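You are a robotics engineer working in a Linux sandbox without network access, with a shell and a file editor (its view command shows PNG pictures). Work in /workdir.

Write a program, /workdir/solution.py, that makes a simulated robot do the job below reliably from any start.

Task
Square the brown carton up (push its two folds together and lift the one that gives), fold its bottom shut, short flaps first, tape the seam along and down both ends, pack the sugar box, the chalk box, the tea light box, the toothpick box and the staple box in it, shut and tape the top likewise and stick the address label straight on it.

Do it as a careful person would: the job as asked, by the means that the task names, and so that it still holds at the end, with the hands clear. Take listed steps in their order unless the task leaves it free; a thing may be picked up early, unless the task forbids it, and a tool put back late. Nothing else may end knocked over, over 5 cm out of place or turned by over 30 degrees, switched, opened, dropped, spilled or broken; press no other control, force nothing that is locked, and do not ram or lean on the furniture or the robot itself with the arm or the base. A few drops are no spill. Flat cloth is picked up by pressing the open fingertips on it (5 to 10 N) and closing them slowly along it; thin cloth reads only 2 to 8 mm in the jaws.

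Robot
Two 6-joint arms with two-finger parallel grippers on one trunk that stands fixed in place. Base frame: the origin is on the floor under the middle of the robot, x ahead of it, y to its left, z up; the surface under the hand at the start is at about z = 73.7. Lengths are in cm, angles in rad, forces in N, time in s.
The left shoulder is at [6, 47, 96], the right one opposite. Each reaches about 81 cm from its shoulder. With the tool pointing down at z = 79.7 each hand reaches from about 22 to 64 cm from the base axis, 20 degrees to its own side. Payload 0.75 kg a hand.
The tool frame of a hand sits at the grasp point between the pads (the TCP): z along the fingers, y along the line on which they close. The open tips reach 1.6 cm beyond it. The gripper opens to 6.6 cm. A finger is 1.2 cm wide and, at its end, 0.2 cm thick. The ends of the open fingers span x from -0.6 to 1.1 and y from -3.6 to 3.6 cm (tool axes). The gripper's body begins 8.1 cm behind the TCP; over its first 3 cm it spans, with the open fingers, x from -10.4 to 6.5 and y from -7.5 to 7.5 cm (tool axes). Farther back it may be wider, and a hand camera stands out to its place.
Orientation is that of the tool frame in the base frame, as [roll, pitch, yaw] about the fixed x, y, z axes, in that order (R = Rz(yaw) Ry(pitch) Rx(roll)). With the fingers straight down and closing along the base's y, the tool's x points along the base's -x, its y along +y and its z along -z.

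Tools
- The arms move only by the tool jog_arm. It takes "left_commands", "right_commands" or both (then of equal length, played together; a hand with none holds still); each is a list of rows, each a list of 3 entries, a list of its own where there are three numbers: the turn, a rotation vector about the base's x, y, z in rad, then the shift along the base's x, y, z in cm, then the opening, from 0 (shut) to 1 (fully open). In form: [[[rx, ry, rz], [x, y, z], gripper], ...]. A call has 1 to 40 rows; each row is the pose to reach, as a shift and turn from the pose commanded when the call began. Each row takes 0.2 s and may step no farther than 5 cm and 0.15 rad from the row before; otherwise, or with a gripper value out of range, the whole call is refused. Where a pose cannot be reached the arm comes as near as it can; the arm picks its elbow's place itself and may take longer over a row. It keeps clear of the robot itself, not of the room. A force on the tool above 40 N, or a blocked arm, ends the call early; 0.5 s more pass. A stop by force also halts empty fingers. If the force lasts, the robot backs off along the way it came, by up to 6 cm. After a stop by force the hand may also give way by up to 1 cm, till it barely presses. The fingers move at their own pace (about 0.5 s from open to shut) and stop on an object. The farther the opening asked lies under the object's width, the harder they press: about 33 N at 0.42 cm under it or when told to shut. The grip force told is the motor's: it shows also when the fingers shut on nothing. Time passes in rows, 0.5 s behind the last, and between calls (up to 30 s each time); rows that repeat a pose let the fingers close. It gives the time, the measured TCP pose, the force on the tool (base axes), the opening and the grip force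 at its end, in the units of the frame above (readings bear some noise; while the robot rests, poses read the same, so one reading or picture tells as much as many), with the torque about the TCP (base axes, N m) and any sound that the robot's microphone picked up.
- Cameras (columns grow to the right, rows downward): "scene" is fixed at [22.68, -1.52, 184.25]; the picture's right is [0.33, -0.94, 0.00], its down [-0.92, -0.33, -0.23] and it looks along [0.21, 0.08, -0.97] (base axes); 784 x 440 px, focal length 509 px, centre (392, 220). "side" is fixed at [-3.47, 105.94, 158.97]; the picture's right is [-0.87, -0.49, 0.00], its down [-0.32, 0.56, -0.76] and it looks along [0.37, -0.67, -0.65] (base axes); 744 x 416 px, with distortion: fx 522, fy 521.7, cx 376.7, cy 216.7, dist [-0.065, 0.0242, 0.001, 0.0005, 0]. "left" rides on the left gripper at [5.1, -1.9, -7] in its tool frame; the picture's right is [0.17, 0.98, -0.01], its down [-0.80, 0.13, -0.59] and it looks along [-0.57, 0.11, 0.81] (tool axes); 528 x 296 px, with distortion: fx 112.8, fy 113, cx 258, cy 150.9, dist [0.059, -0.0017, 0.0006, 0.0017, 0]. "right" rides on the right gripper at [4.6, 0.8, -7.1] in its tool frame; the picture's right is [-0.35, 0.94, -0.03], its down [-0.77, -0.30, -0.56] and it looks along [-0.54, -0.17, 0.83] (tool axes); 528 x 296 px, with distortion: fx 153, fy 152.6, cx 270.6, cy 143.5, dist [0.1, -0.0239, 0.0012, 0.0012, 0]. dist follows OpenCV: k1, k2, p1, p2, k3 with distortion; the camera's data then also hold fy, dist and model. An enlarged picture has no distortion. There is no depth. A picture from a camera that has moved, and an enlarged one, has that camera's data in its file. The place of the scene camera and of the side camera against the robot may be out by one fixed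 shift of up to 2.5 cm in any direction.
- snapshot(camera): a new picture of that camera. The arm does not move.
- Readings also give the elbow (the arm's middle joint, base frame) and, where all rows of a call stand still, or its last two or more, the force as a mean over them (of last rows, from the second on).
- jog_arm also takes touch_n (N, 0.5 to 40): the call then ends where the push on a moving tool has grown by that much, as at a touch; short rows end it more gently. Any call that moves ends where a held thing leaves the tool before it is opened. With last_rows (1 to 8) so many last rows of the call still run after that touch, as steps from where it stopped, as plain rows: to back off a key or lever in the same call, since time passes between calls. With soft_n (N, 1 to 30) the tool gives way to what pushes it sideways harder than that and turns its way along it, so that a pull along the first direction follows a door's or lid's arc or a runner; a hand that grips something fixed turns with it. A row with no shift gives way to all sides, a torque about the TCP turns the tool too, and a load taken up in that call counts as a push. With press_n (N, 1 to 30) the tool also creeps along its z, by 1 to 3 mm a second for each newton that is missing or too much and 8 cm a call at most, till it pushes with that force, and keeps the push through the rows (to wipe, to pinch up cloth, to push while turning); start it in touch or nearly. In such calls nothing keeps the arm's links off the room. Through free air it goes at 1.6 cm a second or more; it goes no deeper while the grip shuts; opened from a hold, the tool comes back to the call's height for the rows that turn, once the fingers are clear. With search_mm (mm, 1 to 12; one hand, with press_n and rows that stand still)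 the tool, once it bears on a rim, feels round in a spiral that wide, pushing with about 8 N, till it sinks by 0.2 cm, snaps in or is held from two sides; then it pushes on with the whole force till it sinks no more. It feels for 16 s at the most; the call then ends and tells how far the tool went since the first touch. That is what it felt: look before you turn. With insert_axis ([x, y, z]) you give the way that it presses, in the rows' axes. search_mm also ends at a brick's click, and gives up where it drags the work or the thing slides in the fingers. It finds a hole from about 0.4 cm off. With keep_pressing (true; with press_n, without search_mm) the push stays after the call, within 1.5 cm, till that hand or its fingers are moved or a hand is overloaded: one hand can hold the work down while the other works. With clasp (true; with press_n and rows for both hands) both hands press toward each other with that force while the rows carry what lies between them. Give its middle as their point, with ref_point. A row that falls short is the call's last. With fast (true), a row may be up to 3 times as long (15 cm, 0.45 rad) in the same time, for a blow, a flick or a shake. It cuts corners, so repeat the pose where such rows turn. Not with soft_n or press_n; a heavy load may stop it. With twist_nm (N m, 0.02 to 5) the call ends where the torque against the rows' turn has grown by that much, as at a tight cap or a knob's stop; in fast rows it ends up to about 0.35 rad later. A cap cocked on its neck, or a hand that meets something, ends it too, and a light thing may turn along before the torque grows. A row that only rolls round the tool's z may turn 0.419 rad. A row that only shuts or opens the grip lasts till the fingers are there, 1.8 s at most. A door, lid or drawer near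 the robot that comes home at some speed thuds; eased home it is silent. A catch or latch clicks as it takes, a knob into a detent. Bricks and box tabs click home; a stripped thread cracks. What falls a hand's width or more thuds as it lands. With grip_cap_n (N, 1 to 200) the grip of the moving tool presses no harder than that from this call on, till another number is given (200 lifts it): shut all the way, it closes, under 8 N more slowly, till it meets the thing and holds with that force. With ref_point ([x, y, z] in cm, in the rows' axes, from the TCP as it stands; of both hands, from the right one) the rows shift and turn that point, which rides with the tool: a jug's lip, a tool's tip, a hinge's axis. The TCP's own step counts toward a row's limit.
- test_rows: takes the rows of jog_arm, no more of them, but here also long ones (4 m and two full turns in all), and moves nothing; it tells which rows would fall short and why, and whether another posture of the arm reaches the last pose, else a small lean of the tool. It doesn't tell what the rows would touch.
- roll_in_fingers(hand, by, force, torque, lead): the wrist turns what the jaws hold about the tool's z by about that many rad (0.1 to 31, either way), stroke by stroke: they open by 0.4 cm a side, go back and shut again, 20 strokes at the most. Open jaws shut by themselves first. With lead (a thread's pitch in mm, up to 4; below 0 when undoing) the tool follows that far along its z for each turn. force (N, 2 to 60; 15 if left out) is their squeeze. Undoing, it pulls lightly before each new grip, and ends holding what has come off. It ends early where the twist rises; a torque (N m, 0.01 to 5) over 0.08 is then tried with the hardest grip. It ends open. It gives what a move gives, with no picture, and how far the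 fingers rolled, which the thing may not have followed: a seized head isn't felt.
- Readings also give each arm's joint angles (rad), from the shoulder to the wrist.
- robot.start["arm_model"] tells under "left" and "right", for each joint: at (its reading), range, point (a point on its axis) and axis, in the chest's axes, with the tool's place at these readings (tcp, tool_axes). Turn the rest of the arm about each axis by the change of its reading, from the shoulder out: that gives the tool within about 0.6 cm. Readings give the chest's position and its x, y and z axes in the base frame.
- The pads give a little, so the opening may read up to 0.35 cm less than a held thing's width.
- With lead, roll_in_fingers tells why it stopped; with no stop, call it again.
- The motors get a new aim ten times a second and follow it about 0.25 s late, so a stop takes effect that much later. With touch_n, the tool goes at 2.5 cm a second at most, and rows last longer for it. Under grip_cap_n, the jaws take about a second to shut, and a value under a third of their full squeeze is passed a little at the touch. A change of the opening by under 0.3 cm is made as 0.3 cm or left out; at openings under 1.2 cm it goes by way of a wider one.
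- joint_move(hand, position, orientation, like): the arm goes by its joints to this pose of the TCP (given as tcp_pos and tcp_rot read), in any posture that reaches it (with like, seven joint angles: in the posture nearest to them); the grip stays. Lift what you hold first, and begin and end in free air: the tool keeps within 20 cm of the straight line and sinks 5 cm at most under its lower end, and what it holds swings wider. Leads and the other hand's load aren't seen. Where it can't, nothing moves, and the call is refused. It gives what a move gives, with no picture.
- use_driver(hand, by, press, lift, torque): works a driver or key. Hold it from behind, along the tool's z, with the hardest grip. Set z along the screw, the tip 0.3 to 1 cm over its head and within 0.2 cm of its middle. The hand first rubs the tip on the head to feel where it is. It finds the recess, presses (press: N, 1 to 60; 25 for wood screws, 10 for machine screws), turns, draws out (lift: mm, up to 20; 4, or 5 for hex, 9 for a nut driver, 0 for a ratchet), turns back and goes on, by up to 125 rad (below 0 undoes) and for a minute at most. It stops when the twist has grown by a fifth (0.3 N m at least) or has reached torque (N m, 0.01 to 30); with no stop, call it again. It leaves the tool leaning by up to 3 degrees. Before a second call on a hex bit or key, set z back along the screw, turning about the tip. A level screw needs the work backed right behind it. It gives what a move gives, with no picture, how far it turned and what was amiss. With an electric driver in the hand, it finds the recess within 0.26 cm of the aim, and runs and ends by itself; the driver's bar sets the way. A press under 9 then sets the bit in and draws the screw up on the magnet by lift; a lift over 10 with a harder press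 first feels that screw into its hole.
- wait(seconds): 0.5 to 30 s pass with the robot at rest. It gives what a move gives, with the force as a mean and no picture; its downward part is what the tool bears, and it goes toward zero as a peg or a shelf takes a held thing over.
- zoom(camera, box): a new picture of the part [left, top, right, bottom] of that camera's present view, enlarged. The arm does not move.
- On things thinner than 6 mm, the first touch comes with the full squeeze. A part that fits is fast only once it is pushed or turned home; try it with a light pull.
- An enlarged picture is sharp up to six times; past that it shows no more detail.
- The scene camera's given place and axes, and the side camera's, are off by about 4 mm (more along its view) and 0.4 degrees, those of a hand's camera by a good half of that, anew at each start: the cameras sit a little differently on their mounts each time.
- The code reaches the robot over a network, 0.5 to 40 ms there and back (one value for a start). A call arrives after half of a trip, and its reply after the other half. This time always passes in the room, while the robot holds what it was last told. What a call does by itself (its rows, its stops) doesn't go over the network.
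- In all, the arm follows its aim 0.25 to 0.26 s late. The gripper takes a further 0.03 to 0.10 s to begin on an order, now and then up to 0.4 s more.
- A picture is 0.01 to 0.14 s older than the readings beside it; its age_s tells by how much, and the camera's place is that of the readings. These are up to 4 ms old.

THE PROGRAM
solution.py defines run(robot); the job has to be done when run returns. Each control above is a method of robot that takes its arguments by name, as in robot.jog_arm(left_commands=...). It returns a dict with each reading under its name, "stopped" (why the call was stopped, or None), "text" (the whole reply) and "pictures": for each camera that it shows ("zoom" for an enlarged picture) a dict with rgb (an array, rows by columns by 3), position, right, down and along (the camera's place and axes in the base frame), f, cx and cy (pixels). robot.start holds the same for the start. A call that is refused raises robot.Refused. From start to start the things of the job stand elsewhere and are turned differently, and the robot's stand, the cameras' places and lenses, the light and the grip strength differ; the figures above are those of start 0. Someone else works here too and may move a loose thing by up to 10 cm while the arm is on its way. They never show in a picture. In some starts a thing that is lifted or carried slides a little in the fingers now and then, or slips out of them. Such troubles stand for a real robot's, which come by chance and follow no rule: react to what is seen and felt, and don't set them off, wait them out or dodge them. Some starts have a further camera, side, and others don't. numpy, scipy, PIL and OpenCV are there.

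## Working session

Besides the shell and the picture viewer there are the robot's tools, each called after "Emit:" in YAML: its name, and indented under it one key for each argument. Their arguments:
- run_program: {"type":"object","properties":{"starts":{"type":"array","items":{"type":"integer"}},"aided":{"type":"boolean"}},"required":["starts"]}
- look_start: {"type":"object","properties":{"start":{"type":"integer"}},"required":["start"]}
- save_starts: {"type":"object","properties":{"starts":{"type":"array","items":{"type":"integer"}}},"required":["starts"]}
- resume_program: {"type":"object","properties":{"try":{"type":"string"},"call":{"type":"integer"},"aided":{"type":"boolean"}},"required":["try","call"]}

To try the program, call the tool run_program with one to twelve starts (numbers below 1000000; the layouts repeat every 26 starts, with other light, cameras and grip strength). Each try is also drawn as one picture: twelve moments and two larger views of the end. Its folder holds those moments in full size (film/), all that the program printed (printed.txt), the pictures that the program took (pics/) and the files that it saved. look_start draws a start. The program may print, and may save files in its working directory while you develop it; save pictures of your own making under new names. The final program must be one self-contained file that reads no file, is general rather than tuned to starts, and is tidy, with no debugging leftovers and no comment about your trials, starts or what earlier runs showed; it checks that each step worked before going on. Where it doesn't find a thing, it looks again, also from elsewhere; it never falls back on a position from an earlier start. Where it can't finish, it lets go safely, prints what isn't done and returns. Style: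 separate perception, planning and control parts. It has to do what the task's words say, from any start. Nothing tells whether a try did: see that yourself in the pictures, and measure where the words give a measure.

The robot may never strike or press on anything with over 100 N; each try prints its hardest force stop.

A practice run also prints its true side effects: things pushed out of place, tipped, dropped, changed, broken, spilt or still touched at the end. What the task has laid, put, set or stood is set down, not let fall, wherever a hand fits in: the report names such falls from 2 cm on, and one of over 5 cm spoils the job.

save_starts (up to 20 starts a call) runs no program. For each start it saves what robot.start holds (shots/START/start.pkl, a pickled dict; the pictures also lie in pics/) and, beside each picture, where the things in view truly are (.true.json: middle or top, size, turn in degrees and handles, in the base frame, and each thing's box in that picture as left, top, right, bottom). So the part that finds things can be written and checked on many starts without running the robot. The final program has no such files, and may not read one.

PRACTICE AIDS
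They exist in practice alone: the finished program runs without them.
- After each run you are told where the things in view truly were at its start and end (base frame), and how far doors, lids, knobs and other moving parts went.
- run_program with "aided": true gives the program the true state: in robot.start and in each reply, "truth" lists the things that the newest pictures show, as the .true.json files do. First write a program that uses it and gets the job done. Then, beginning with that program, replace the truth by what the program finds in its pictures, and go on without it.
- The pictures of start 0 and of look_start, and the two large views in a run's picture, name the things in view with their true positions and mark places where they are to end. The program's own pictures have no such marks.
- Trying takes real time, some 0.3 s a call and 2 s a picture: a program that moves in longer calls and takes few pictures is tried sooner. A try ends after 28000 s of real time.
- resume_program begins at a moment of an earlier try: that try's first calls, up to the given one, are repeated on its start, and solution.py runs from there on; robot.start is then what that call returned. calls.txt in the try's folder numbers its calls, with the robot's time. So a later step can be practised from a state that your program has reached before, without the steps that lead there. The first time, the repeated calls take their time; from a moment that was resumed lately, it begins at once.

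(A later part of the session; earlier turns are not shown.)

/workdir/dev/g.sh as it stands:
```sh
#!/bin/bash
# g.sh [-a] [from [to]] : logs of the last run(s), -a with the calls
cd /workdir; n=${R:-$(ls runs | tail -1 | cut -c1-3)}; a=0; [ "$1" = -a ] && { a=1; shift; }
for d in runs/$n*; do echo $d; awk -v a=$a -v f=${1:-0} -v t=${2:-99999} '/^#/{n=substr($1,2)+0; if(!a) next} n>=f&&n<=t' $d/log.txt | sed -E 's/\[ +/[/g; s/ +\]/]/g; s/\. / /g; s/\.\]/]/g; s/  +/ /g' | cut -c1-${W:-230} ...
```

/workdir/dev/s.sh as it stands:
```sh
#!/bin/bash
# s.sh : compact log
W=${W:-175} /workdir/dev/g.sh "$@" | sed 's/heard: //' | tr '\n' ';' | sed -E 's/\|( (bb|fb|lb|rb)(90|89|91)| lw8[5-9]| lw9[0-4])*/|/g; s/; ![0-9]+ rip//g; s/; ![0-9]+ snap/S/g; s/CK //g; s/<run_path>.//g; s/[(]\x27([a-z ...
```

View /workdir/view/a.png

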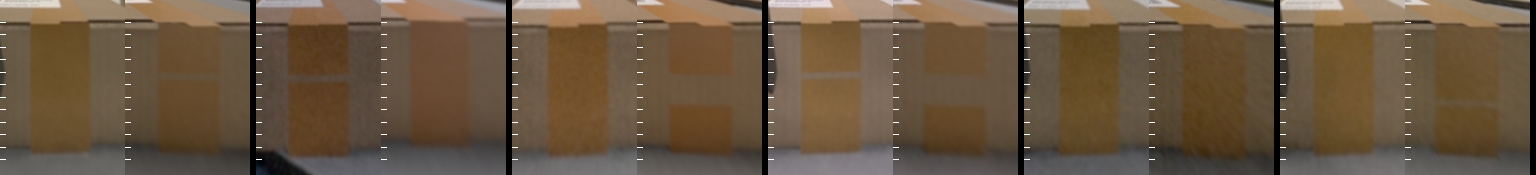

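Emit:
run_program:
  starts: [10,12,13,14,15,16,17,18]
  aided: true

```text
start 10: the program ran to its end; ended at 1661 s after 731 calls; force stops 1, the hardest at 44 N; side effects: none; picture: runs/124_start10/film.png
truly, at the start (base frame, cm): sugar box middle [36.9, 30.0, 76.4], turned -107.0 degrees; brown carton inside top [43.5, 12.5, 82.4], turned -78.0 degrees; chalk box middle [58.0, 42.5, 75.7], turned -176.0 degrees; tea light box middle [46.8, 38.6, 76.3], turned -143.0 degrees; toothpick box middle [67.6, 36.5, 76.3], turned -102.0 degrees; staple box middle [66.6, 16.0, 75.9], turned 57.0 degrees; address label middle [47.5, -38.3, 82.1], turned -78.0 degrees; brown carton back bottom flap middle [42.3, -3.0, 75.7], turned to 0.0 degrees (shut 90.0, open 0.0); brown carton left bottom flap middle [38.9, 14.7, 75.4], turned to 0.0 degrees (shut 90.0, open 0.0); brown carton left wall middle [47.2, 16.4, 75.4], turned to 2.0 degrees (shut 90.0, open 0.0); brown carton front bottom flap middle [39.2, 11.6, 74.8], turned to 0.0 degrees (shut 90.0, open 0.0); brown carton back wall middle [51.0, -1.2, 75.7], turned to 178.0 degrees (shut 90.0, open 0.0); brown carton left top flap middle [55.5, 18.2, 75.4], turned to 0.0 degrees (shut 90.0, open 0.0); brown carton front top flap middle [56.5, 15.3, 74.8], turned to 0.0 degrees (shut 90.0, open 0.0); brown carton back top flap middle [59.7, 0.7, 75.7], turned to 0.0 degrees (shut 90.0, open 0.0)
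truly, at the end (base frame, cm): brown carton middle [44.9, 10.1, 79.8], turned -39.0 degrees; sugar box middle [39.6, 3.7, 76.7], turned -129.0 degrees; brown carton inside top [40.1, 4.2, 75.4], turned -39.0 degrees; chalk box middle [40.0, 4.0, 79.6], turned 51.0 degrees; tea light box middle [44.7, -0.3, 77.0], turned 53.0 degrees; toothpick box middle [34.1, 8.7, 77.0], turned 49.0 degrees; staple box middle [41.0, 5.4, 82.0], turned 51.0 degrees; address label middle [38.5, 1.7, 85.1], turned 51.0 degrees
truly, parts that move: brown carton back bottom flap turns from 90 (shut) to 0 (open) degrees: 0 at the start, -0.5 to 90.3 on the way, 90 at the end; brown carton left bottom flap turns from 90 (shut) to 0 (open) degrees: 0 at the start, -13.9 to 127.7 on the way, 89.7 at the end; brown carton left wall turns from 90 (shut) to 0 (open) degrees: 2 at the start, 2 to 135 on the way, 87.4 at the end; brown carton front bottom flap turns from 90 (shut) to 0 (open) degrees: 0 at the start, 0 to 90.3 on the way, 90 at the end; brown carton back wall turns from 90 (shut) to 0 (open) degrees: 178 at the start, 45 to 178 on the way, 92.6 at the end; brown carton left top flap turns from 90 (shut) to 0 (open) degrees: 0 at the start, -13.4 to 125.2 on the way, 90 at the end; brown carton front top flap turns from 90 (shut) to 0 (open) degrees: 0 at the start, -4.6 to 90.3 on the way, 90.2 at the end; brown carton back top flap turns from 90 (shut) to 0 (open) degrees: 0 at the start, -95.5 to 90.3 on the way, 90.3 at the end

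start 12: the program ran to its end; ended at 1485 s after 647 calls; force stops 0; side effects: none; picture: runs/124_start12/film.png
truly, at the start (base frame, cm): brown carton middle [41.3, 7.8, 75.1], turned -79.0 degrees; sugar box middle [36.1, 46.8, 76.7], turned -147.0 degrees; brown carton inside top [36.9, 7.0, 82.8], turned -79.0 degrees; chalk box middle [60.8, 12.7, 76.0], turned 103.0 degrees; tea light box middle [49.7, 27.5, 76.6], turned -80.0 degrees; toothpick box middle [57.4, 28.6, 76.6], turned 133.0 degrees; staple box middle [49.2, 39.3, 76.2], turned 112.0 degrees; address label middle [52.2, -40.6, 82.4], turned -82.0 degrees; brown carton back bottom flap middle [35.5, -8.6, 76.0], turned to 0.0 degrees (shut 90.0, open 0.0); brown carton right bottom flap middle [36.5, -11.5, 75.4], turned to -0.0 degrees (shut 90.0, open 0.0); brown carton back wall middle [44.2, -6.9, 76.0], turned to 178.0 degrees (shut 90.0, open 0.0); brown carton right wall middle [44.8, -9.8, 75.4], turned to 2.0 degrees (shut 90.0, open 0.0); brown carton front bottom flap middle [32.6, 6.1, 75.1], turned to 0.0 degrees (shut 90.0, open 0.0); brown carton left bottom flap middle [32.4, 9.1, 75.8], turned to 0.0 degrees (shut 90.0, open 0.0); brown carton back top flap middle [52.9, -5.1, 76.0], turned to 0.0 degrees (shut 90.0, open 0.0); brown carton left wall middle [40.7, 10.8, 75.8], turned to 2.0 degrees (shut 90.0, open 0.0)
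truly, at the end (base frame, cm): brown carton middle [45.5, 10.5, 80.2], turned -38.0 degrees; sugar box middle [39.9, 3.9, 77.1], turned 53.0 degrees; brown carton inside top [40.8, 4.4, 75.7], turned -38.0 degrees; chalk box middle [40.1, 4.2, 80.0], turned 52.0 degrees; tea light box middle [44.9, 0.1, 77.3], turned -127.0 degrees; toothpick box middle [34.0, 8.9, 77.4], turned 45.0 degrees; staple box middle [41.2, 5.5, 82.4], turned 51.0 degrees; address label middle [38.9, 2.2, 85.4], turned 53.0 degrees
truly, parts that move: brown carton back bottom flap turns from 90 (shut) to 0 (open) degrees: 0 at the start, -0.1 to 90.3 on the way, 90 at the end; brown carton right bottom flap turns from 90 (shut) to 0 (open) degrees: -0 at the start, -14.4 to 129.8 on the way, 89.7 at the end; brown carton back wall turns from 90 (shut) to 0 (open) degrees: 178 at the start, 45 to 178 on the way, 87.8 at the end; brown carton right wall turns from 90 (shut) to 0 (open) degrees: 2 at the start, 2 to 135 on the way, 92.2 at the end; brown carton front bottom flap turns from 90 (shut) to 0 (open) degrees: 0 at the start, 0 to 90.3 on the way, 90 at the end; brown carton left bottom flap turns from 90 (shut) to 0 (open) degrees: 0 at the start, -13.6 to 127.6 on the way, 89.7 at the end; brown carton back top flap turns from 90 (shut) to 0 (open) degrees: 0 at the start, -99.3 to 90.3 on the way, 90.2 at the end; brown carton left wall turns from 90 (shut) to 0 (open) degrees: 2 at the start, 2 to 135 on the way, 92.2 at the end

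start 13: the program ran to its end; ended at 1725 s after 814 calls; force stops 0; side effects: none; picture: runs/124_start13/film.png
truly, at the start (base frame, cm): brown carton middle [45.8, 6.3, 74.5], turned -92.0 degrees; sugar box middle [59.3, 35.3, 76.1], turned -153.0 degrees; brown carton inside top [41.4, 6.4, 82.1], turned -92.0 degrees; chalk box middle [45.0, 36.5, 75.4], turned -11.0 degrees; tea light box middle [64.6, 24.2, 76.0], turned -24.0 degrees; toothpick box middle [44.9, 26.9, 76.0], turned 89.0 degrees; staple box middle [40.8, 43.7, 75.6], turned -166.0 degrees; address label middle [42.9, -43.7, 81.8], turned -92.0 degrees; brown carton back bottom flap middle [36.3, -8.4, 75.4], turned to 0.0 degrees (shut 90.0, open 0.0); brown carton right bottom flap middle [36.6, -11.4, 74.7], turned to -0.0 degrees (shut 90.0, open 0.0); brown carton front bottom flap middle [36.9, 6.6, 74.5], turned to 0.0 degrees (shut 90.0, open 0.0); brown carton left bottom flap middle [37.4, 9.6, 75.1], turned to 0.0 degrees (shut 90.0, open 0.0); brown carton left wall middle [45.9, 9.3, 75.1], turned to 2.0 degrees (shut 90.0, open 0.0); brown carton back wall middle [45.2, -8.7, 75.4], turned to 178.0 degrees (shut 90.0, open 0.0); brown carton right wall middle [45.1, -11.8, 74.7], turned to 2.0 degrees (shut 90.0, open 0.0); brown carton left top flap middle [54.4, 8.9, 75.1], turned to 0.0 degrees (shut 90.0, open 0.0)
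truly, at the end (base frame, cm): brown carton middle [45.6, 10.4, 79.5], turned -39.0 degrees; sugar box middle [40.1, 4.3, 76.4], turned 52.0 degrees; brown carton inside top [40.7, 4.5, 75.1], turned -39.0 degrees; chalk box middle [40.2, 4.3, 79.3], turned -128.0 degrees; tea light box middle [44.7, -0.2, 76.7], turned -134.0 degrees; toothpick box middle [34.0, 9.5, 76.7], turned 49.0 degrees; staple box middle [41.7, 6.1, 81.7], turned 52.0 degrees; address label middle [38.5, 2.2, 84.8], turned 52.0 degrees
truly, parts that move: brown carton back bottom flap turns from 90 (shut) to 0 (open) degrees: 0 at the start, -0.3 to 90.3 on the way, 90 at the end; brown carton right bottom flap turns from 90 (shut) to 0 (open) degrees: -0 at the start, -12.5 to 129.5 on the way, 89.7 at the end; brown carton front bottom flap turns from 90 (shut) to 0 (open) degrees: 0 at the start, 0 to 90.3 on the way, 90 at the end; brown carton left bottom flap turns from 90 (shut) to 0 (open) degrees: 0 at the start, -14 to 127.9 on the way, 89.7 at the end; brown carton left wall turns from 90 (shut) to 0 (open) degrees: 2 at the start, 2 to 135 on the way, 92.3 at the end; brown carton back wall turns from 90 (shut) to 0 (open) degrees: 178 at the start, 45 to 178 on the way, 87.7 at the end; brown carton right wall turns from 90 (shut) to 0 (open) degrees: 2 at the start, 2 to 135 on the way, 92.3 at the end; brown carton left top flap turns from 90 (shut) to 0 (open) degrees: 0 at the start, -12.7 to 126.2 on the way, 90 at the end

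start 14: the program ran to its end; ended at 1351 s after 581 calls; force stops 0; side effects: none; picture: runs/124_start14/film.png
truly, at the start (base frame, cm): brown carton middle [43.1, 7.3, 73.4], turned -103.0 degrees; sugar box middle [61.7, 14.7, 75.1], turned -65.0 degrees; brown carton inside top [38.8, 8.2, 81.1], turned -103.0 degrees; chalk box middle [55.7, 49.0, 74.4], turned 105.0 degrees; tea light box middle [50.8, 22.8, 75.0], turned -112.0 degrees; toothpick box middle [54.8, 34.7, 75.0], turned -123.0 degrees; staple box middle [42.2, 31.5, 74.6], turned 32.0 degrees; address label middle [35.7, -41.6, 80.8], turned -137.0 degrees; brown carton back bottom flap middle [31.2, -5.4, 74.4], turned to 0.0 degrees (shut 90.0, open 0.0); brown carton back wall middle [39.8, -7.4, 74.4], turned to 178.0 degrees (shut 90.0, open 0.0); brown carton front bottom flap middle [34.4, 9.2, 73.4], turned to 0.0 degrees (shut 90.0, open 0.0); brown carton left bottom flap middle [35.5, 12.1, 74.1], turned to 0.0 degrees (shut 90.0, open 0.0); brown carton back top flap middle [48.5, -9.3, 74.4], turned to 0.0 degrees (shut 90.0, open 0.0); brown carton left wall middle [43.8, 10.2, 74.1], turned to 2.0 degrees (shut 90.0, open 0.0); brown carton front top flap middle [51.8, 5.3, 73.4], turned to 0.0 degrees (shut 90.0, open 0.0); red tape gun middle [40.6, -25.5, 76.2], turned -34.0 degrees
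truly, at the end (base frame, cm): brown carton middle [43.3, 6.8, 78.5], turned -44.0 degrees; sugar box middle [37.1, 1.1, 75.4], turned -134.0 degrees; brown carton inside top [38.0, 1.2, 74.1], turned -44.0 degrees; chalk box middle [37.4, 0.9, 78.3], turned 46.0 degrees; tea light box middle [42.1, -3.0, 75.7], turned -128.0 degrees; toothpick box middle [31.7, 6.5, 75.7], turned 45.0 degrees; staple box middle [38.6, 2.4, 80.7], turned -133.0 degrees; address label middle [35.7, -41.6, 80.8], turned -137.0 degrees; brown carton back top flap middle [30.5, -5.7, 86.5], turned to -40.4 degrees (shut 90.0, open 0.0); brown carton left top flap middle [32.7, 6.1, 83.6], turned to 83.8 degrees (shut 90.0, open 0.0); brown carton front top flap middle [41.5, 4.9, 86.4], turned to 42.4 degrees (shut 90.0, open 0.0); brown carton right top flap middle [42.8, -3.2, 83.3], turned to 88.4 degrees (shut 90.0, open 0.0); brown carton back wall middle [32.2, -3.9, 78.5], turned to 87.8 degrees (shut 90.0, open 0.0); brown carton left wall middle [30.0, 8.8, 78.5], turned to 92.2 degrees (shut 90.0, open 0.0); brown carton right wall middle [45.5, -6.0, 78.5], turned to 92.2 degrees (shut 90.0, open 0.0); brown carton left bottom flap middle [32.7, 6.0, 73.8], turned to 89.7 degrees (shut 90.0, open 0.0)
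truly, parts that move: brown carton back bottom flap turns from 90 (shut) to 0 (open) degrees: 0 at the start, -1.2 to 90.3 on the way, 89.9 at the end; brown carton back wall turns from 90 (shut) to 0 (open) degrees: 178 at the start, 45 to 178 on the way, 87.8 at the end; brown carton front bottom flap turns from 90 (shut) to 0 (open) degrees: 0 at the start, 0 to 90.3 on the way, 89.9 at the end; brown carton left bottom flap turns from 90 (shut) to 0 (open) degrees: 0 at the start, -14.3 to 127.8 on the way, 89.7 at the end; brown carton back top flap turns from 90 (shut) to 0 (open) degrees: 0 at the start, -98.2 to 1.8 on the way, -40.4 at the end; brown carton left wall turns from 90 (shut) to 0 (open) degrees: 2 at the start, 2 to 135 on the way, 92.2 at the end; brown carton front top flap turns from 90 (shut) to 0 (open) degrees: 0 at the start, -5.4 to 75.9 on the way, 42.4 at the end; brown carton left top flap turns from 90 (shut) to 0 (open) degrees: 0 at the start, -13.7 to 123 on the way, 83.8 at the end

start 15: the program ran to its end; ended at 1469 s after 635 calls; force stops 0; side effects: none; picture: runs/124_start15/film.png
truly, at the start (base frame, cm): brown carton middle [45.9, 5.7, 75.0], turned -85.0 degrees; sugar box middle [29.8, 39.5, 76.6], turned -95.0 degrees; brown carton inside top [41.5, 5.3, 82.6], turned -85.0 degrees; chalk box middle [54.4, 25.4, 75.9], turned -98.0 degrees; tea light box middle [31.3, 26.2, 76.5], turned -94.0 degrees; toothpick box middle [40.5, 34.6, 76.5], turned -74.0 degrees; staple box middle [27.6, 14.8, 76.1], turned 108.0 degrees; address label middle [47.0, -46.5, 82.3], turned -90.0 degrees; brown carton back bottom flap middle [38.4, -10.0, 75.9], turned to 0.0 degrees (shut 90.0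, open 0.0); brown carton front bottom flap middle [37.1, 4.9, 75.0], turned to 0.0 degrees (shut 90.0, open 0.0); brown carton left bottom flap middle [37.2, 8.0, 75.6], turned to 0.0 degrees (shut 90.0, open 0.0); brown carton back wall middle [47.2, -9.2, 75.9], turned to 178.0 degrees (shut 90.0, open 0.0); brown carton left wall middle [45.7, 8.7, 75.6], turned to 2.0 degrees (shut 90.0, open 0.0); brown carton back top flap middle [56.1, -8.5, 75.9], turned to 0.0 degrees (shut 90.0, open 0.0); brown carton front top flap middle [54.8, 6.5, 75.0], turned to 0.0 degrees (shut 90.0, open 0.0); brown carton left top flap middle [54.1, 9.4, 75.6], turned to 0.0 degrees (shut 90.0, open 0.0)
truly, at the end (base frame, cm): brown carton middle [45.6, 9.9, 80.0], turned -35.0 degrees; sugar box middle [40.6, 3.3, 76.9], turned -126.0 degrees; brown carton inside top [41.3, 3.6, 75.6], turned -35.0 degrees; chalk box middle [40.6, 3.3, 79.8], turned -125.0 degrees; tea light box middle [45.8, -0.6, 77.2], turned -126.0 degrees; toothpick box middle [33.8, 7.7, 77.2], turned -127.0 degrees; staple box middle [41.9, 5.5, 82.2], turned 57.0 degrees; address label middle [39.2, 1.2, 85.3], turned 56.0 degrees
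truly, parts that move: brown carton back bottom flap turns from 90 (shut) to 0 (open) degrees: 0 at the start, -1.4 to 90.3 on the way, 90 at the end; brown carton front bottom flap turns from 90 (shut) to 0 (open) degrees: 0 at the start, 0 to 90.3 on the way, 90 at the end; brown carton left bottom flap turns from 90 (shut) to 0 (open) degrees: 0 at the start, -13.5 to 125.6 on the way, 89.7 at the end; brown carton back wall turns from 90 (shut) to 0 (open) degrees: 178 at the start, 45 to 178 on the way, 87.8 at the end; brown carton left wall turns from 90 (shut) to 0 (open) degrees: 2 at the start, 2 to 135 on the way, 92.2 at the end; brown carton back top flap turns from 90 (shut) to 0 (open) degrees: 0 at the start, -99.8 to 90.3 on the way, 90.2 at the end; brown carton front top flap turns from 90 (shut) to 0 (open) degrees: 0 at the start, -5 to 90.3 on the way, 90.2 at the end; brown carton left top flap turns from 90 (shut) to 0 (open) degrees: 0 at the start, -13.1 to 125.9 on the way, 89.9 at the end

start 16: the program ran to its end; ended at 1546 s after 690 calls; force stops 0; side effects: none; picture: runs/124_start16/film.png
truly, at the start (base frame, cm): brown carton middle [47.4, 14.0, 74.8], turned -100.0 degrees; sugar box middle [67.3, 17.7, 76.4], turned 91.0 degrees; brown carton inside top [43.0, 14.7, 82.5], turned -100.0 degrees; chalk box middle [39.8, 37.4, 75.7], turned 96.0 degrees; tea light box middle [31.5, 13.1, 76.3], turned 86.0 degrees; toothpick box middle [34.0, 28.6, 76.3], turned -34.0 degrees; staple box middle [52.9, 45.8, 75.9], turned -88.0 degrees; address label middle [55.0, -39.7, 82.1], turned -110.0 degrees; brown carton back bottom flap middle [36.1, 0.6, 75.7], turned to 0.0 degrees (shut 90.0, open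 0.0); brown carton back wall middle [44.9, -0.8, 75.7], turned to 178.0 degrees (shut 90.0, open 0.0); brown carton left bottom flap middle [39.5, 18.3, 75.5], turned to 0.0 degrees (shut 90.0, open 0.0); brown carton back top flap middle [53.6, -2.3, 75.7], turned to 0.0 degrees (shut 90.0, open 0.0); brown carton front bottom flap middle [38.6, 15.4, 74.8], turned to 0.0 degrees (shut 90.0, open 0.0); brown carton left wall middle [47.9, 16.9, 75.5], turned to 2.0 degrees (shut 90.0, open 0.0); red tape gun middle [45.4, -24.2, 77.5], turned 10.0 degrees; brown carton front top flap middle [56.1, 12.5, 74.8], turned to 0.0 degrees (shut 90.0, open 0.0)
truly, at the end (base frame, cm): brown carton middle [45.4, 10.1, 79.9], turned -39.0 degrees; sugar box middle [39.7, 3.8, 76.8], turned 52.0 degrees; brown carton inside top [40.6, 4.1, 75.4], turned -39.0 degrees; chalk box middle [39.6, 4.1, 79.7], turned 51.0 degrees; tea light box middle [45.7, -0.8, 77.1], turned 52.0 degrees; toothpick box middle [33.9, 8.7, 77.1], turned -129.0 degrees; staple box middle [41.3, 5.4, 82.1], turned -130.0 degrees; address label middle [38.4, 1.5, 85.1], turned 51.0 degrees
truly, parts that move: brown carton back bottom flap turns from 90 (shut) to 0 (open) degrees: 0 at the start, -0.3 to 90.3 on the way, 90 at the end; brown carton back wall turns from 90 (shut) to 0 (open) degrees: 178 at the start, 45 to 178 on the way, 89.8 at the end; brown carton left bottom flap turns from 90 (shut) to 0 (open) degrees: 0 at the start, -13.1 to 129.7 on the way, 89.7 at the end; brown carton back top flap turns from 90 (shut) to 0 (open) degrees: 0 at the start, -98.9 to 90.3 on the way, 90.2 at the end; brown carton front bottom flap turns from 90 (shut) to 0 (open) degrees: 0 at the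 start, 0 to 90.3 on the way, 90 at the end; brown carton left wall turns from 90 (shut) to 0 (open) degrees: 2 at the start, 2 to 135 on the way, 90.2 at the end; brown carton front top flap turns from 90 (shut) to 0 (open) degrees: 0 at the start, -4.6 to 90.3 on the way, 90.2 at the end; brown carton left top flap turns from 90 (shut) to 0 (open) degrees: 0 at the start, -12.8 to 129.4 on the way, 89.9 at the end

start 17: the program ran to its end; ended at 731 s after 336 calls; force stops 0; side effects: branch carton is still touched; branch carton back bottom is still touched; tape gun is still touched; picture: runs/124_start17/film.png
truly, at the start (base frame, cm): brown carton middle [45.7, 2.5, 74.6], turned -80.0 degrees; sugar box middle [64.3, 25.3, 76.2], turned -65.0 degrees; brown carton inside top [41.3, 1.7, 82.2], turned -80.0 degrees; chalk box middle [52.6, 22.8, 75.5], turned -86.0 degrees; tea light box middle [45.8, 31.1, 76.1], turned -101.0 degrees; toothpick box middle [40.5, 44.0, 76.1], turned -41.0 degrees; staple box middle [55.0, 42.6, 75.7], turned 52.0 degrees; address label middle [52.6, -49.5, 81.9], turned -108.0 degrees; brown carton back bottom flap middle [39.6, -13.9, 75.5], turned to 0.0 degrees (shut 90.0, open 0.0); brown carton front bottom flap middle [36.9, 0.9, 74.6], turned to 0.0 degrees (shut 90.0, open 0.0); brown carton left bottom flap middle [36.8, 3.9, 75.2], turned to 0.0 degrees (shut 90.0, open 0.0); brown carton back wall middle [48.3, -12.3, 75.5], turned to 178.0 degrees (shut 90.0, open 0.0); brown carton left wall middle [45.1, 5.4, 75.2], turned to 2.0 degrees (shut 90.0, open 0.0); brown carton back top flap middle [57.1, -10.7, 75.5], turned to 0.0 degrees (shut 90.0, open 0.0); brown carton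 front top flap middle [54.4, 4.1, 74.6], turned to 0.0 degrees (shut 90.0, open 0.0); brown carton left top flap middle [53.5, 7.0, 75.2], turned to 0.0 degrees (shut 90.0, open 0.0)
truly, at the end (base frame, cm): brown carton middle [24.2, 1.6, 83.2], turned -56.0 degrees; sugar box middle [64.3, 25.3, 76.2], turned -65.0 degrees; brown carton inside top [28.0, 5.9, 90.1], turned -56.0 degrees; chalk box middle [52.6, 22.8, 75.5], turned -86.0 degrees; tea light box middle [45.8, 31.1, 76.1], turned -101.0 degrees; toothpick box middle [40.5, 44.0, 76.1], turned -41.0 degrees; staple box middle [55.0, 42.6, 75.7], turned 52.0 degrees; address label middle [52.6, -49.5, 81.9], turned -108.0 degrees; brown carton left bottom flap middle [24.2, 11.2, 89.0], turned to 87.7 degrees (shut 90.0, open 0.0); brown carton back bottom flap middle [30.4, 7.9, 93.8], turned to 63.1 degrees (shut 90.0, open 0.0); red tape gun middle [41.9, -14.6, 90.8], turned 124.0 degrees; brown carton back wall middle [35.7, 10.2, 88.8], turned to 91.6 degrees (shut 90.0, open 0.0); brown carton left wall middle [24.1, 14.6, 83.9], turned to 88.4 degrees (shut 90.0, open 0.0); brown carton front bottom flap middle [22.8, 2.7, 91.4], turned to 42.0 degrees (shut 90.0, open 0.0); brown carton right bottom flap middle [31.8, 0.1, 91.8], turned to 88.7 degrees (shut 90.0, open 0.0); brown carton left top flap middle [27.7, 14.9, 76.2], turned to 2.2 degrees (shut 90.0, open 0.0)
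truly, parts that move: brown carton back bottom flap turns from 90 (shut) to 0 (open) degrees: 0 at the start, -1.5 to 90.3 on the way, 63.1 at the end; brown carton front bottom flap turns from 90 (shut) to 0 (open) degrees: 0 at the start, 0 to 83.9 on the way, 42 at the end; brown carton left bottom flap turns from 90 (shut) to 0 (open) degrees: 0 at the start, -13.4 to 127 on the way, 87.7 at the end; brown carton back wall turns from 90 (shut) to 0 (open) degrees: 178 at the start, 45 to 178 on the way, 91.6 at the end; brown carton left wall turns from 90 (shut) to 0 (open) degrees: 2 at the start, 2 to 135 on the way, 88.4 at the end; brown carton back top flap turns from 90 (shut) to 0 (open) degrees: 0 at the start, -0.9 to 0.8 on the way, -0.9 at the end; brown carton front top flap turns from 90 (shut) to 0 (open) degrees: 0 at the start, -0.7 to 1.4 on the way, -0.7 at the end; brown carton left top flap turns from 90 (shut) to 0 (open) degrees: 0 at the start, -1.5 to 12.4 on the way, 2.2 at the end

start 18: the program ran to its end; ended at 1634 s after 757 calls; force stops 0; side effects: none; picture: runs/124_start18/film.png
truly, at the start (base frame, cm): brown carton middle [46.1, 15.1, 74.1], turned -104.0 degrees; sugar box middle [58.1, 31.8, 75.7], turned 43.0 degrees; brown carton inside top [41.8, 16.2, 81.8], turned -104.0 degrees; chalk box middle [65.6, 15.1, 75.0], turned 61.0 degrees; tea light box middle [50.9, 48.5, 75.6], turned -110.0 degrees; toothpick box middle [45.1, 36.9, 75.6], turned 15.0 degrees; staple box middle [64.5, 41.4, 75.2], turned -37.0 degrees; address label middle [41.4, -36.5, 81.4], turned -104.0 degrees; brown carton back bottom flap middle [33.9, 2.7, 75.0], turned to 0.0 degrees (shut 90.0, open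 0.0); brown carton back wall middle [42.5, 0.5, 75.0], turned to 178.0 degrees (shut 90.0, open 0.0); red tape gun middle [38.6, -18.1, 76.8], turned 13.0 degrees; brown carton front bottom flap middle [37.5, 17.2, 74.1], turned to 0.0 degrees (shut 90.0, open 0.0); brown carton back top flap middle [51.1, -1.6, 75.0], turned to 0.0 degrees (shut 90.0, open 0.0); brown carton left bottom flap middle [38.6, 20.1, 74.7], turned to 0.0 degrees (shut 90.0, open 0.0); brown carton left wall middle [46.9, 18.0, 74.7], turned to 2.0 degrees (shut 90.0, open 0.0); brown carton front top flap middle [54.8, 12.9, 74.1], turned to 0.0 degrees (shut 90.0, open 0.0)
truly, at the end (base frame, cm): brown carton middle [45.3, 11.3, 79.2], turned -39.0 degrees; sugar box middle [39.7, 4.7, 76.1], turned -129.0 degrees; brown carton inside top [40.5, 5.3, 74.7], turned -39.0 degrees; chalk box middle [39.6, 5.2, 79.0], turned 51.0 degrees; tea light box middle [45.0, 0.5, 76.3], turned 49.0 degrees; toothpick box middle [33.9, 9.3, 76.3], turned 52.0 degrees; staple box middle [41.3, 6.4, 81.4], turned 51.0 degrees; address label middle [38.8, 3.0, 84.4], turned 50.0 degrees
truly, parts that move: brown carton back bottom flap turns from 90 (shut) to 0 (open) degrees: 0 at the start, -0.6 to 90.3 on the way, 90 at the end; brown carton back wall turns from 90 (shut) to 0 (open) degrees: 178 at the start, 45 to 178 on the way, 89.7 at the end; brown carton front bottom flap turns from 90 (shut) to 0 (open) degrees: 0 at the start, 0 to 90.3 on the way, 90 at the end; brown carton back top flap turns from 90 (shut) to 0 (open) degrees: 0 at the start, -97.8 to 90.3 on the way, 90.3 at the end; brown carton left bottom flap turns from 90 (shut) to 0 (open) degrees: 0 at the start, -13.6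 to 126.3 on the way, 89.7 at the end; brown carton left wall turns from 90 (shut) to 0 (open) degrees: 2 at the start, 2 to 135 on the way, 90.3 at the end; brown carton front top flap turns from 90 (shut) to 0 (open) degrees: 0 at the start, -5 to 90.3 on the way, 90.2 at the end; brown carton right bottom flap turns from 90 (shut) to 0 (open) degrees: -0 at the start, -13.9 to 129 on the way, 89.7 at the end
```

```bash
cd /workdir && dev/s.sh
```

```text
runs/124_start10;calibrate 65;w 36.1;w 34.9; fit#122 [1.1 -5.6] -3 [2] | ; fit#124 [1.1 -5.6] -4 [2] | ;square_up 124;shut_bottom 183;r-_R;-rRRR;-----RRR;r-RRS;tape_bottom 271;MOVED#314 toothpick box [67.6 36.5 76.3] [62.9 34.8 76.3];MOVED#315 toothpick box [62.9 34.8 76.3] [59.8 33.7 76.3];again: the toothpick box is not where it was seen.;MOVED#414 staple box [66.6 16 75.9] [60.4 19.8 75.9];fill 439;shut_top 489;r-_R;r-RRR;------RRR;r-R_S;tape_top 602;stick_label 652; !687 stopped in row 5 (right hand):  44 N;again;return_gun 718;label [-3.6 -0.1 5.1] 0.0 [85.1, 85.1]
runs/124_start12;calibrate 65;w 35.9;w 35.0;square_up 101;shut_bottom 160;r-RR;-rRRR;-rRRR;r-RRS;tape_bottom 246;fill 408;shut_top 458;r-_R;-rRRR;-rRRR;r-RRS;tape_top 556;stick_label 606;return_gun 634;label [-3 -0.4 5.2] 1.0 [85.4, 85.5]
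runs/124_start13;calibrate 69;w 36.1;w 35.1;square_up 132;shut_bottom 191; !206 stopped in row 13 (right hand): the held thing left the tool; the commanded pose is now th;again; held#252 [3.2 0 -0.9] rel103 G[3.6 -0 -1.2] rel102 tw-1 ca1;again: the tape gun has slid in the fingers.;r-RR;-r-RRR;r-RRR;r-_RS;tape_bottom 353;MOVED#433 tea light box [64.6 24.2 76] [66.1 29 76]; !491 stopped in row 3 (left hand): the held thing left the tool; the commanded pose is now the ;again;fill 561;shut_top 611; !630 right hand  (row 12: the arm can't take that pose from this posture; short by 1.8 cm and 0.087 rad) [1.44, -0.2, 1.;r-_R;-r-RRR;-rRRR;-rRRS;tape_top 714;stick_label 766;return_gun 799;label [-3.3 -0.2 5.2] 1.0 [84.7, 84.8]
runs/124_start14;calibrate 69;w 35.8;w 34.8;square_up 133;shut_bottom 192;r-_R;------RRR;-rRRR; held#262 [4.2 0 -1] rel99 G[4.7 -0.1 -0.2] rel99 tw0 ca-1;r-RRS;tape_bottom 282;fill 462; !498 left hand  (row 8: the arm would meet the robot's body; short by 0.3 cm and 0.017 rad) [-1.32, 0.54, 2.27, 2.3, 1.08;again: an arm fell short of its pose.;again: a flap was missed.;FAIL [steps shut_top fold_flaps persist attempt fold_long_flaps grip_flaps] Halt: a flap
runs/124_start15;calibrate 65;w 35.9;w 34.7;square_up 106;shut_bottom 165;r-RR;-rRRR;r-RRR;r-RRS;tape_bottom 248;fill 392;shut_top 442;r-RR;-r-RRR;-rRRR;r-RRS; !527 right hand  (row 5: the arm would meet the robot's body; short by 0.8 cm and 0.017 rad) [1.4, -0.22, 1.77, 0.04, 1.5;tape_top 541;stick_label 594;return_gun 621;label [-3.2 -0.2 5] 1.0 [85.2, 85.3]
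runs/124_start16;calibrate 66;w 36.0;w 34.8;square_up 121;shut_bottom 180;r-_R;-r-RRR;-----RRR; held#246 [4 0 -0.4] rel105 G[5 0 -0.9] rel105 tw0 ca-0;r-RRS;tape_bottom 267; !320 stopped in row 3 (left hand): the held thing left the tool; the commanded pose is now the ;again;MOVED#387 sugar box [67.3 17.7 76.4] [60.2 18.5 76.4];fill 452;shut_top 502; !519 right hand  (row 11: the arm can't take that pose from this posture; short by 1.5 cm and 0.07 rad) [1.45, -0.22, 1.;-r_R;-rRRR;r-RRR;r-RR; !578 right hand  (row 1: the arm would meet the robot's body; short by 0.3 cm and 0.0 rad) [-0.77, 0.9, 1.1, -1.24, 0.58,S; !586 right hand  (row 4: the arm can't take that pose from this posture; short by 1.5 cm and 0.07 rad) [1.45, -0.22, 1.75;tape_top 606;stick_label 658;return_gun 676;label [-3.8 0.1 5.2] 0.0 [85.1, 85.2]
runs/124_start17;calibrate 69;w 36.1;w 35.1;square_up 108;shut_bottom 178;r-RR;-------R__;again: the tape did not stick.S; fit#237 [-2 11.7] 1 [1 0 0 0 0] err 0.5 -0.1 1 | ; fit#239 [-2 11.6] 1 [1 -15 0 16 0] err 0.5 -0.0 0 | S;r--_____;again: the tape did not stick.; fit#296 [-6 3.7] -26 [2 9 0 31 0] err 0.7 -2.0 9 | ; fit#298 [-5.9 3.6] -26 [3 -3 0 30 0] err 0.7 -2.0 9 | ; fit#322 [-1.2 -0.9] 15 [7 0 0 0 0] err 1.4 -0.4 -0 | bb62 fb42 lb88 lw89 rb88;-------_____;FAIL [steps tape_bottom persist tape_seam tape_first_half ('_st2', 2423), stick] Halt: the tape did
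runs/124_start18;calibrate 69;w 35.9;w 35.0;square_up 140;shut_bottom 199;-r_R;----RRR;--RRR;r-RRS;tape_bottom 292;MOVED#436 chalk box [65.6 15.1 75] [59.4 19.1 75];fill 489;shut_top 539;r-_R; held#574 [6 0 -0.1] rel91 G[4.9 -0.3 0] rel90 tw-0 ca-0;rRRR;--RRR;-rR_S;tape_top 637;stick_label 689; !708 stopped in row 3 (right hand): the held thing left the tool; the commanded pose is now the;again;return_gun 742;label [-2.8 -0.2 5] -1.0 [84.4, 84.4];
```

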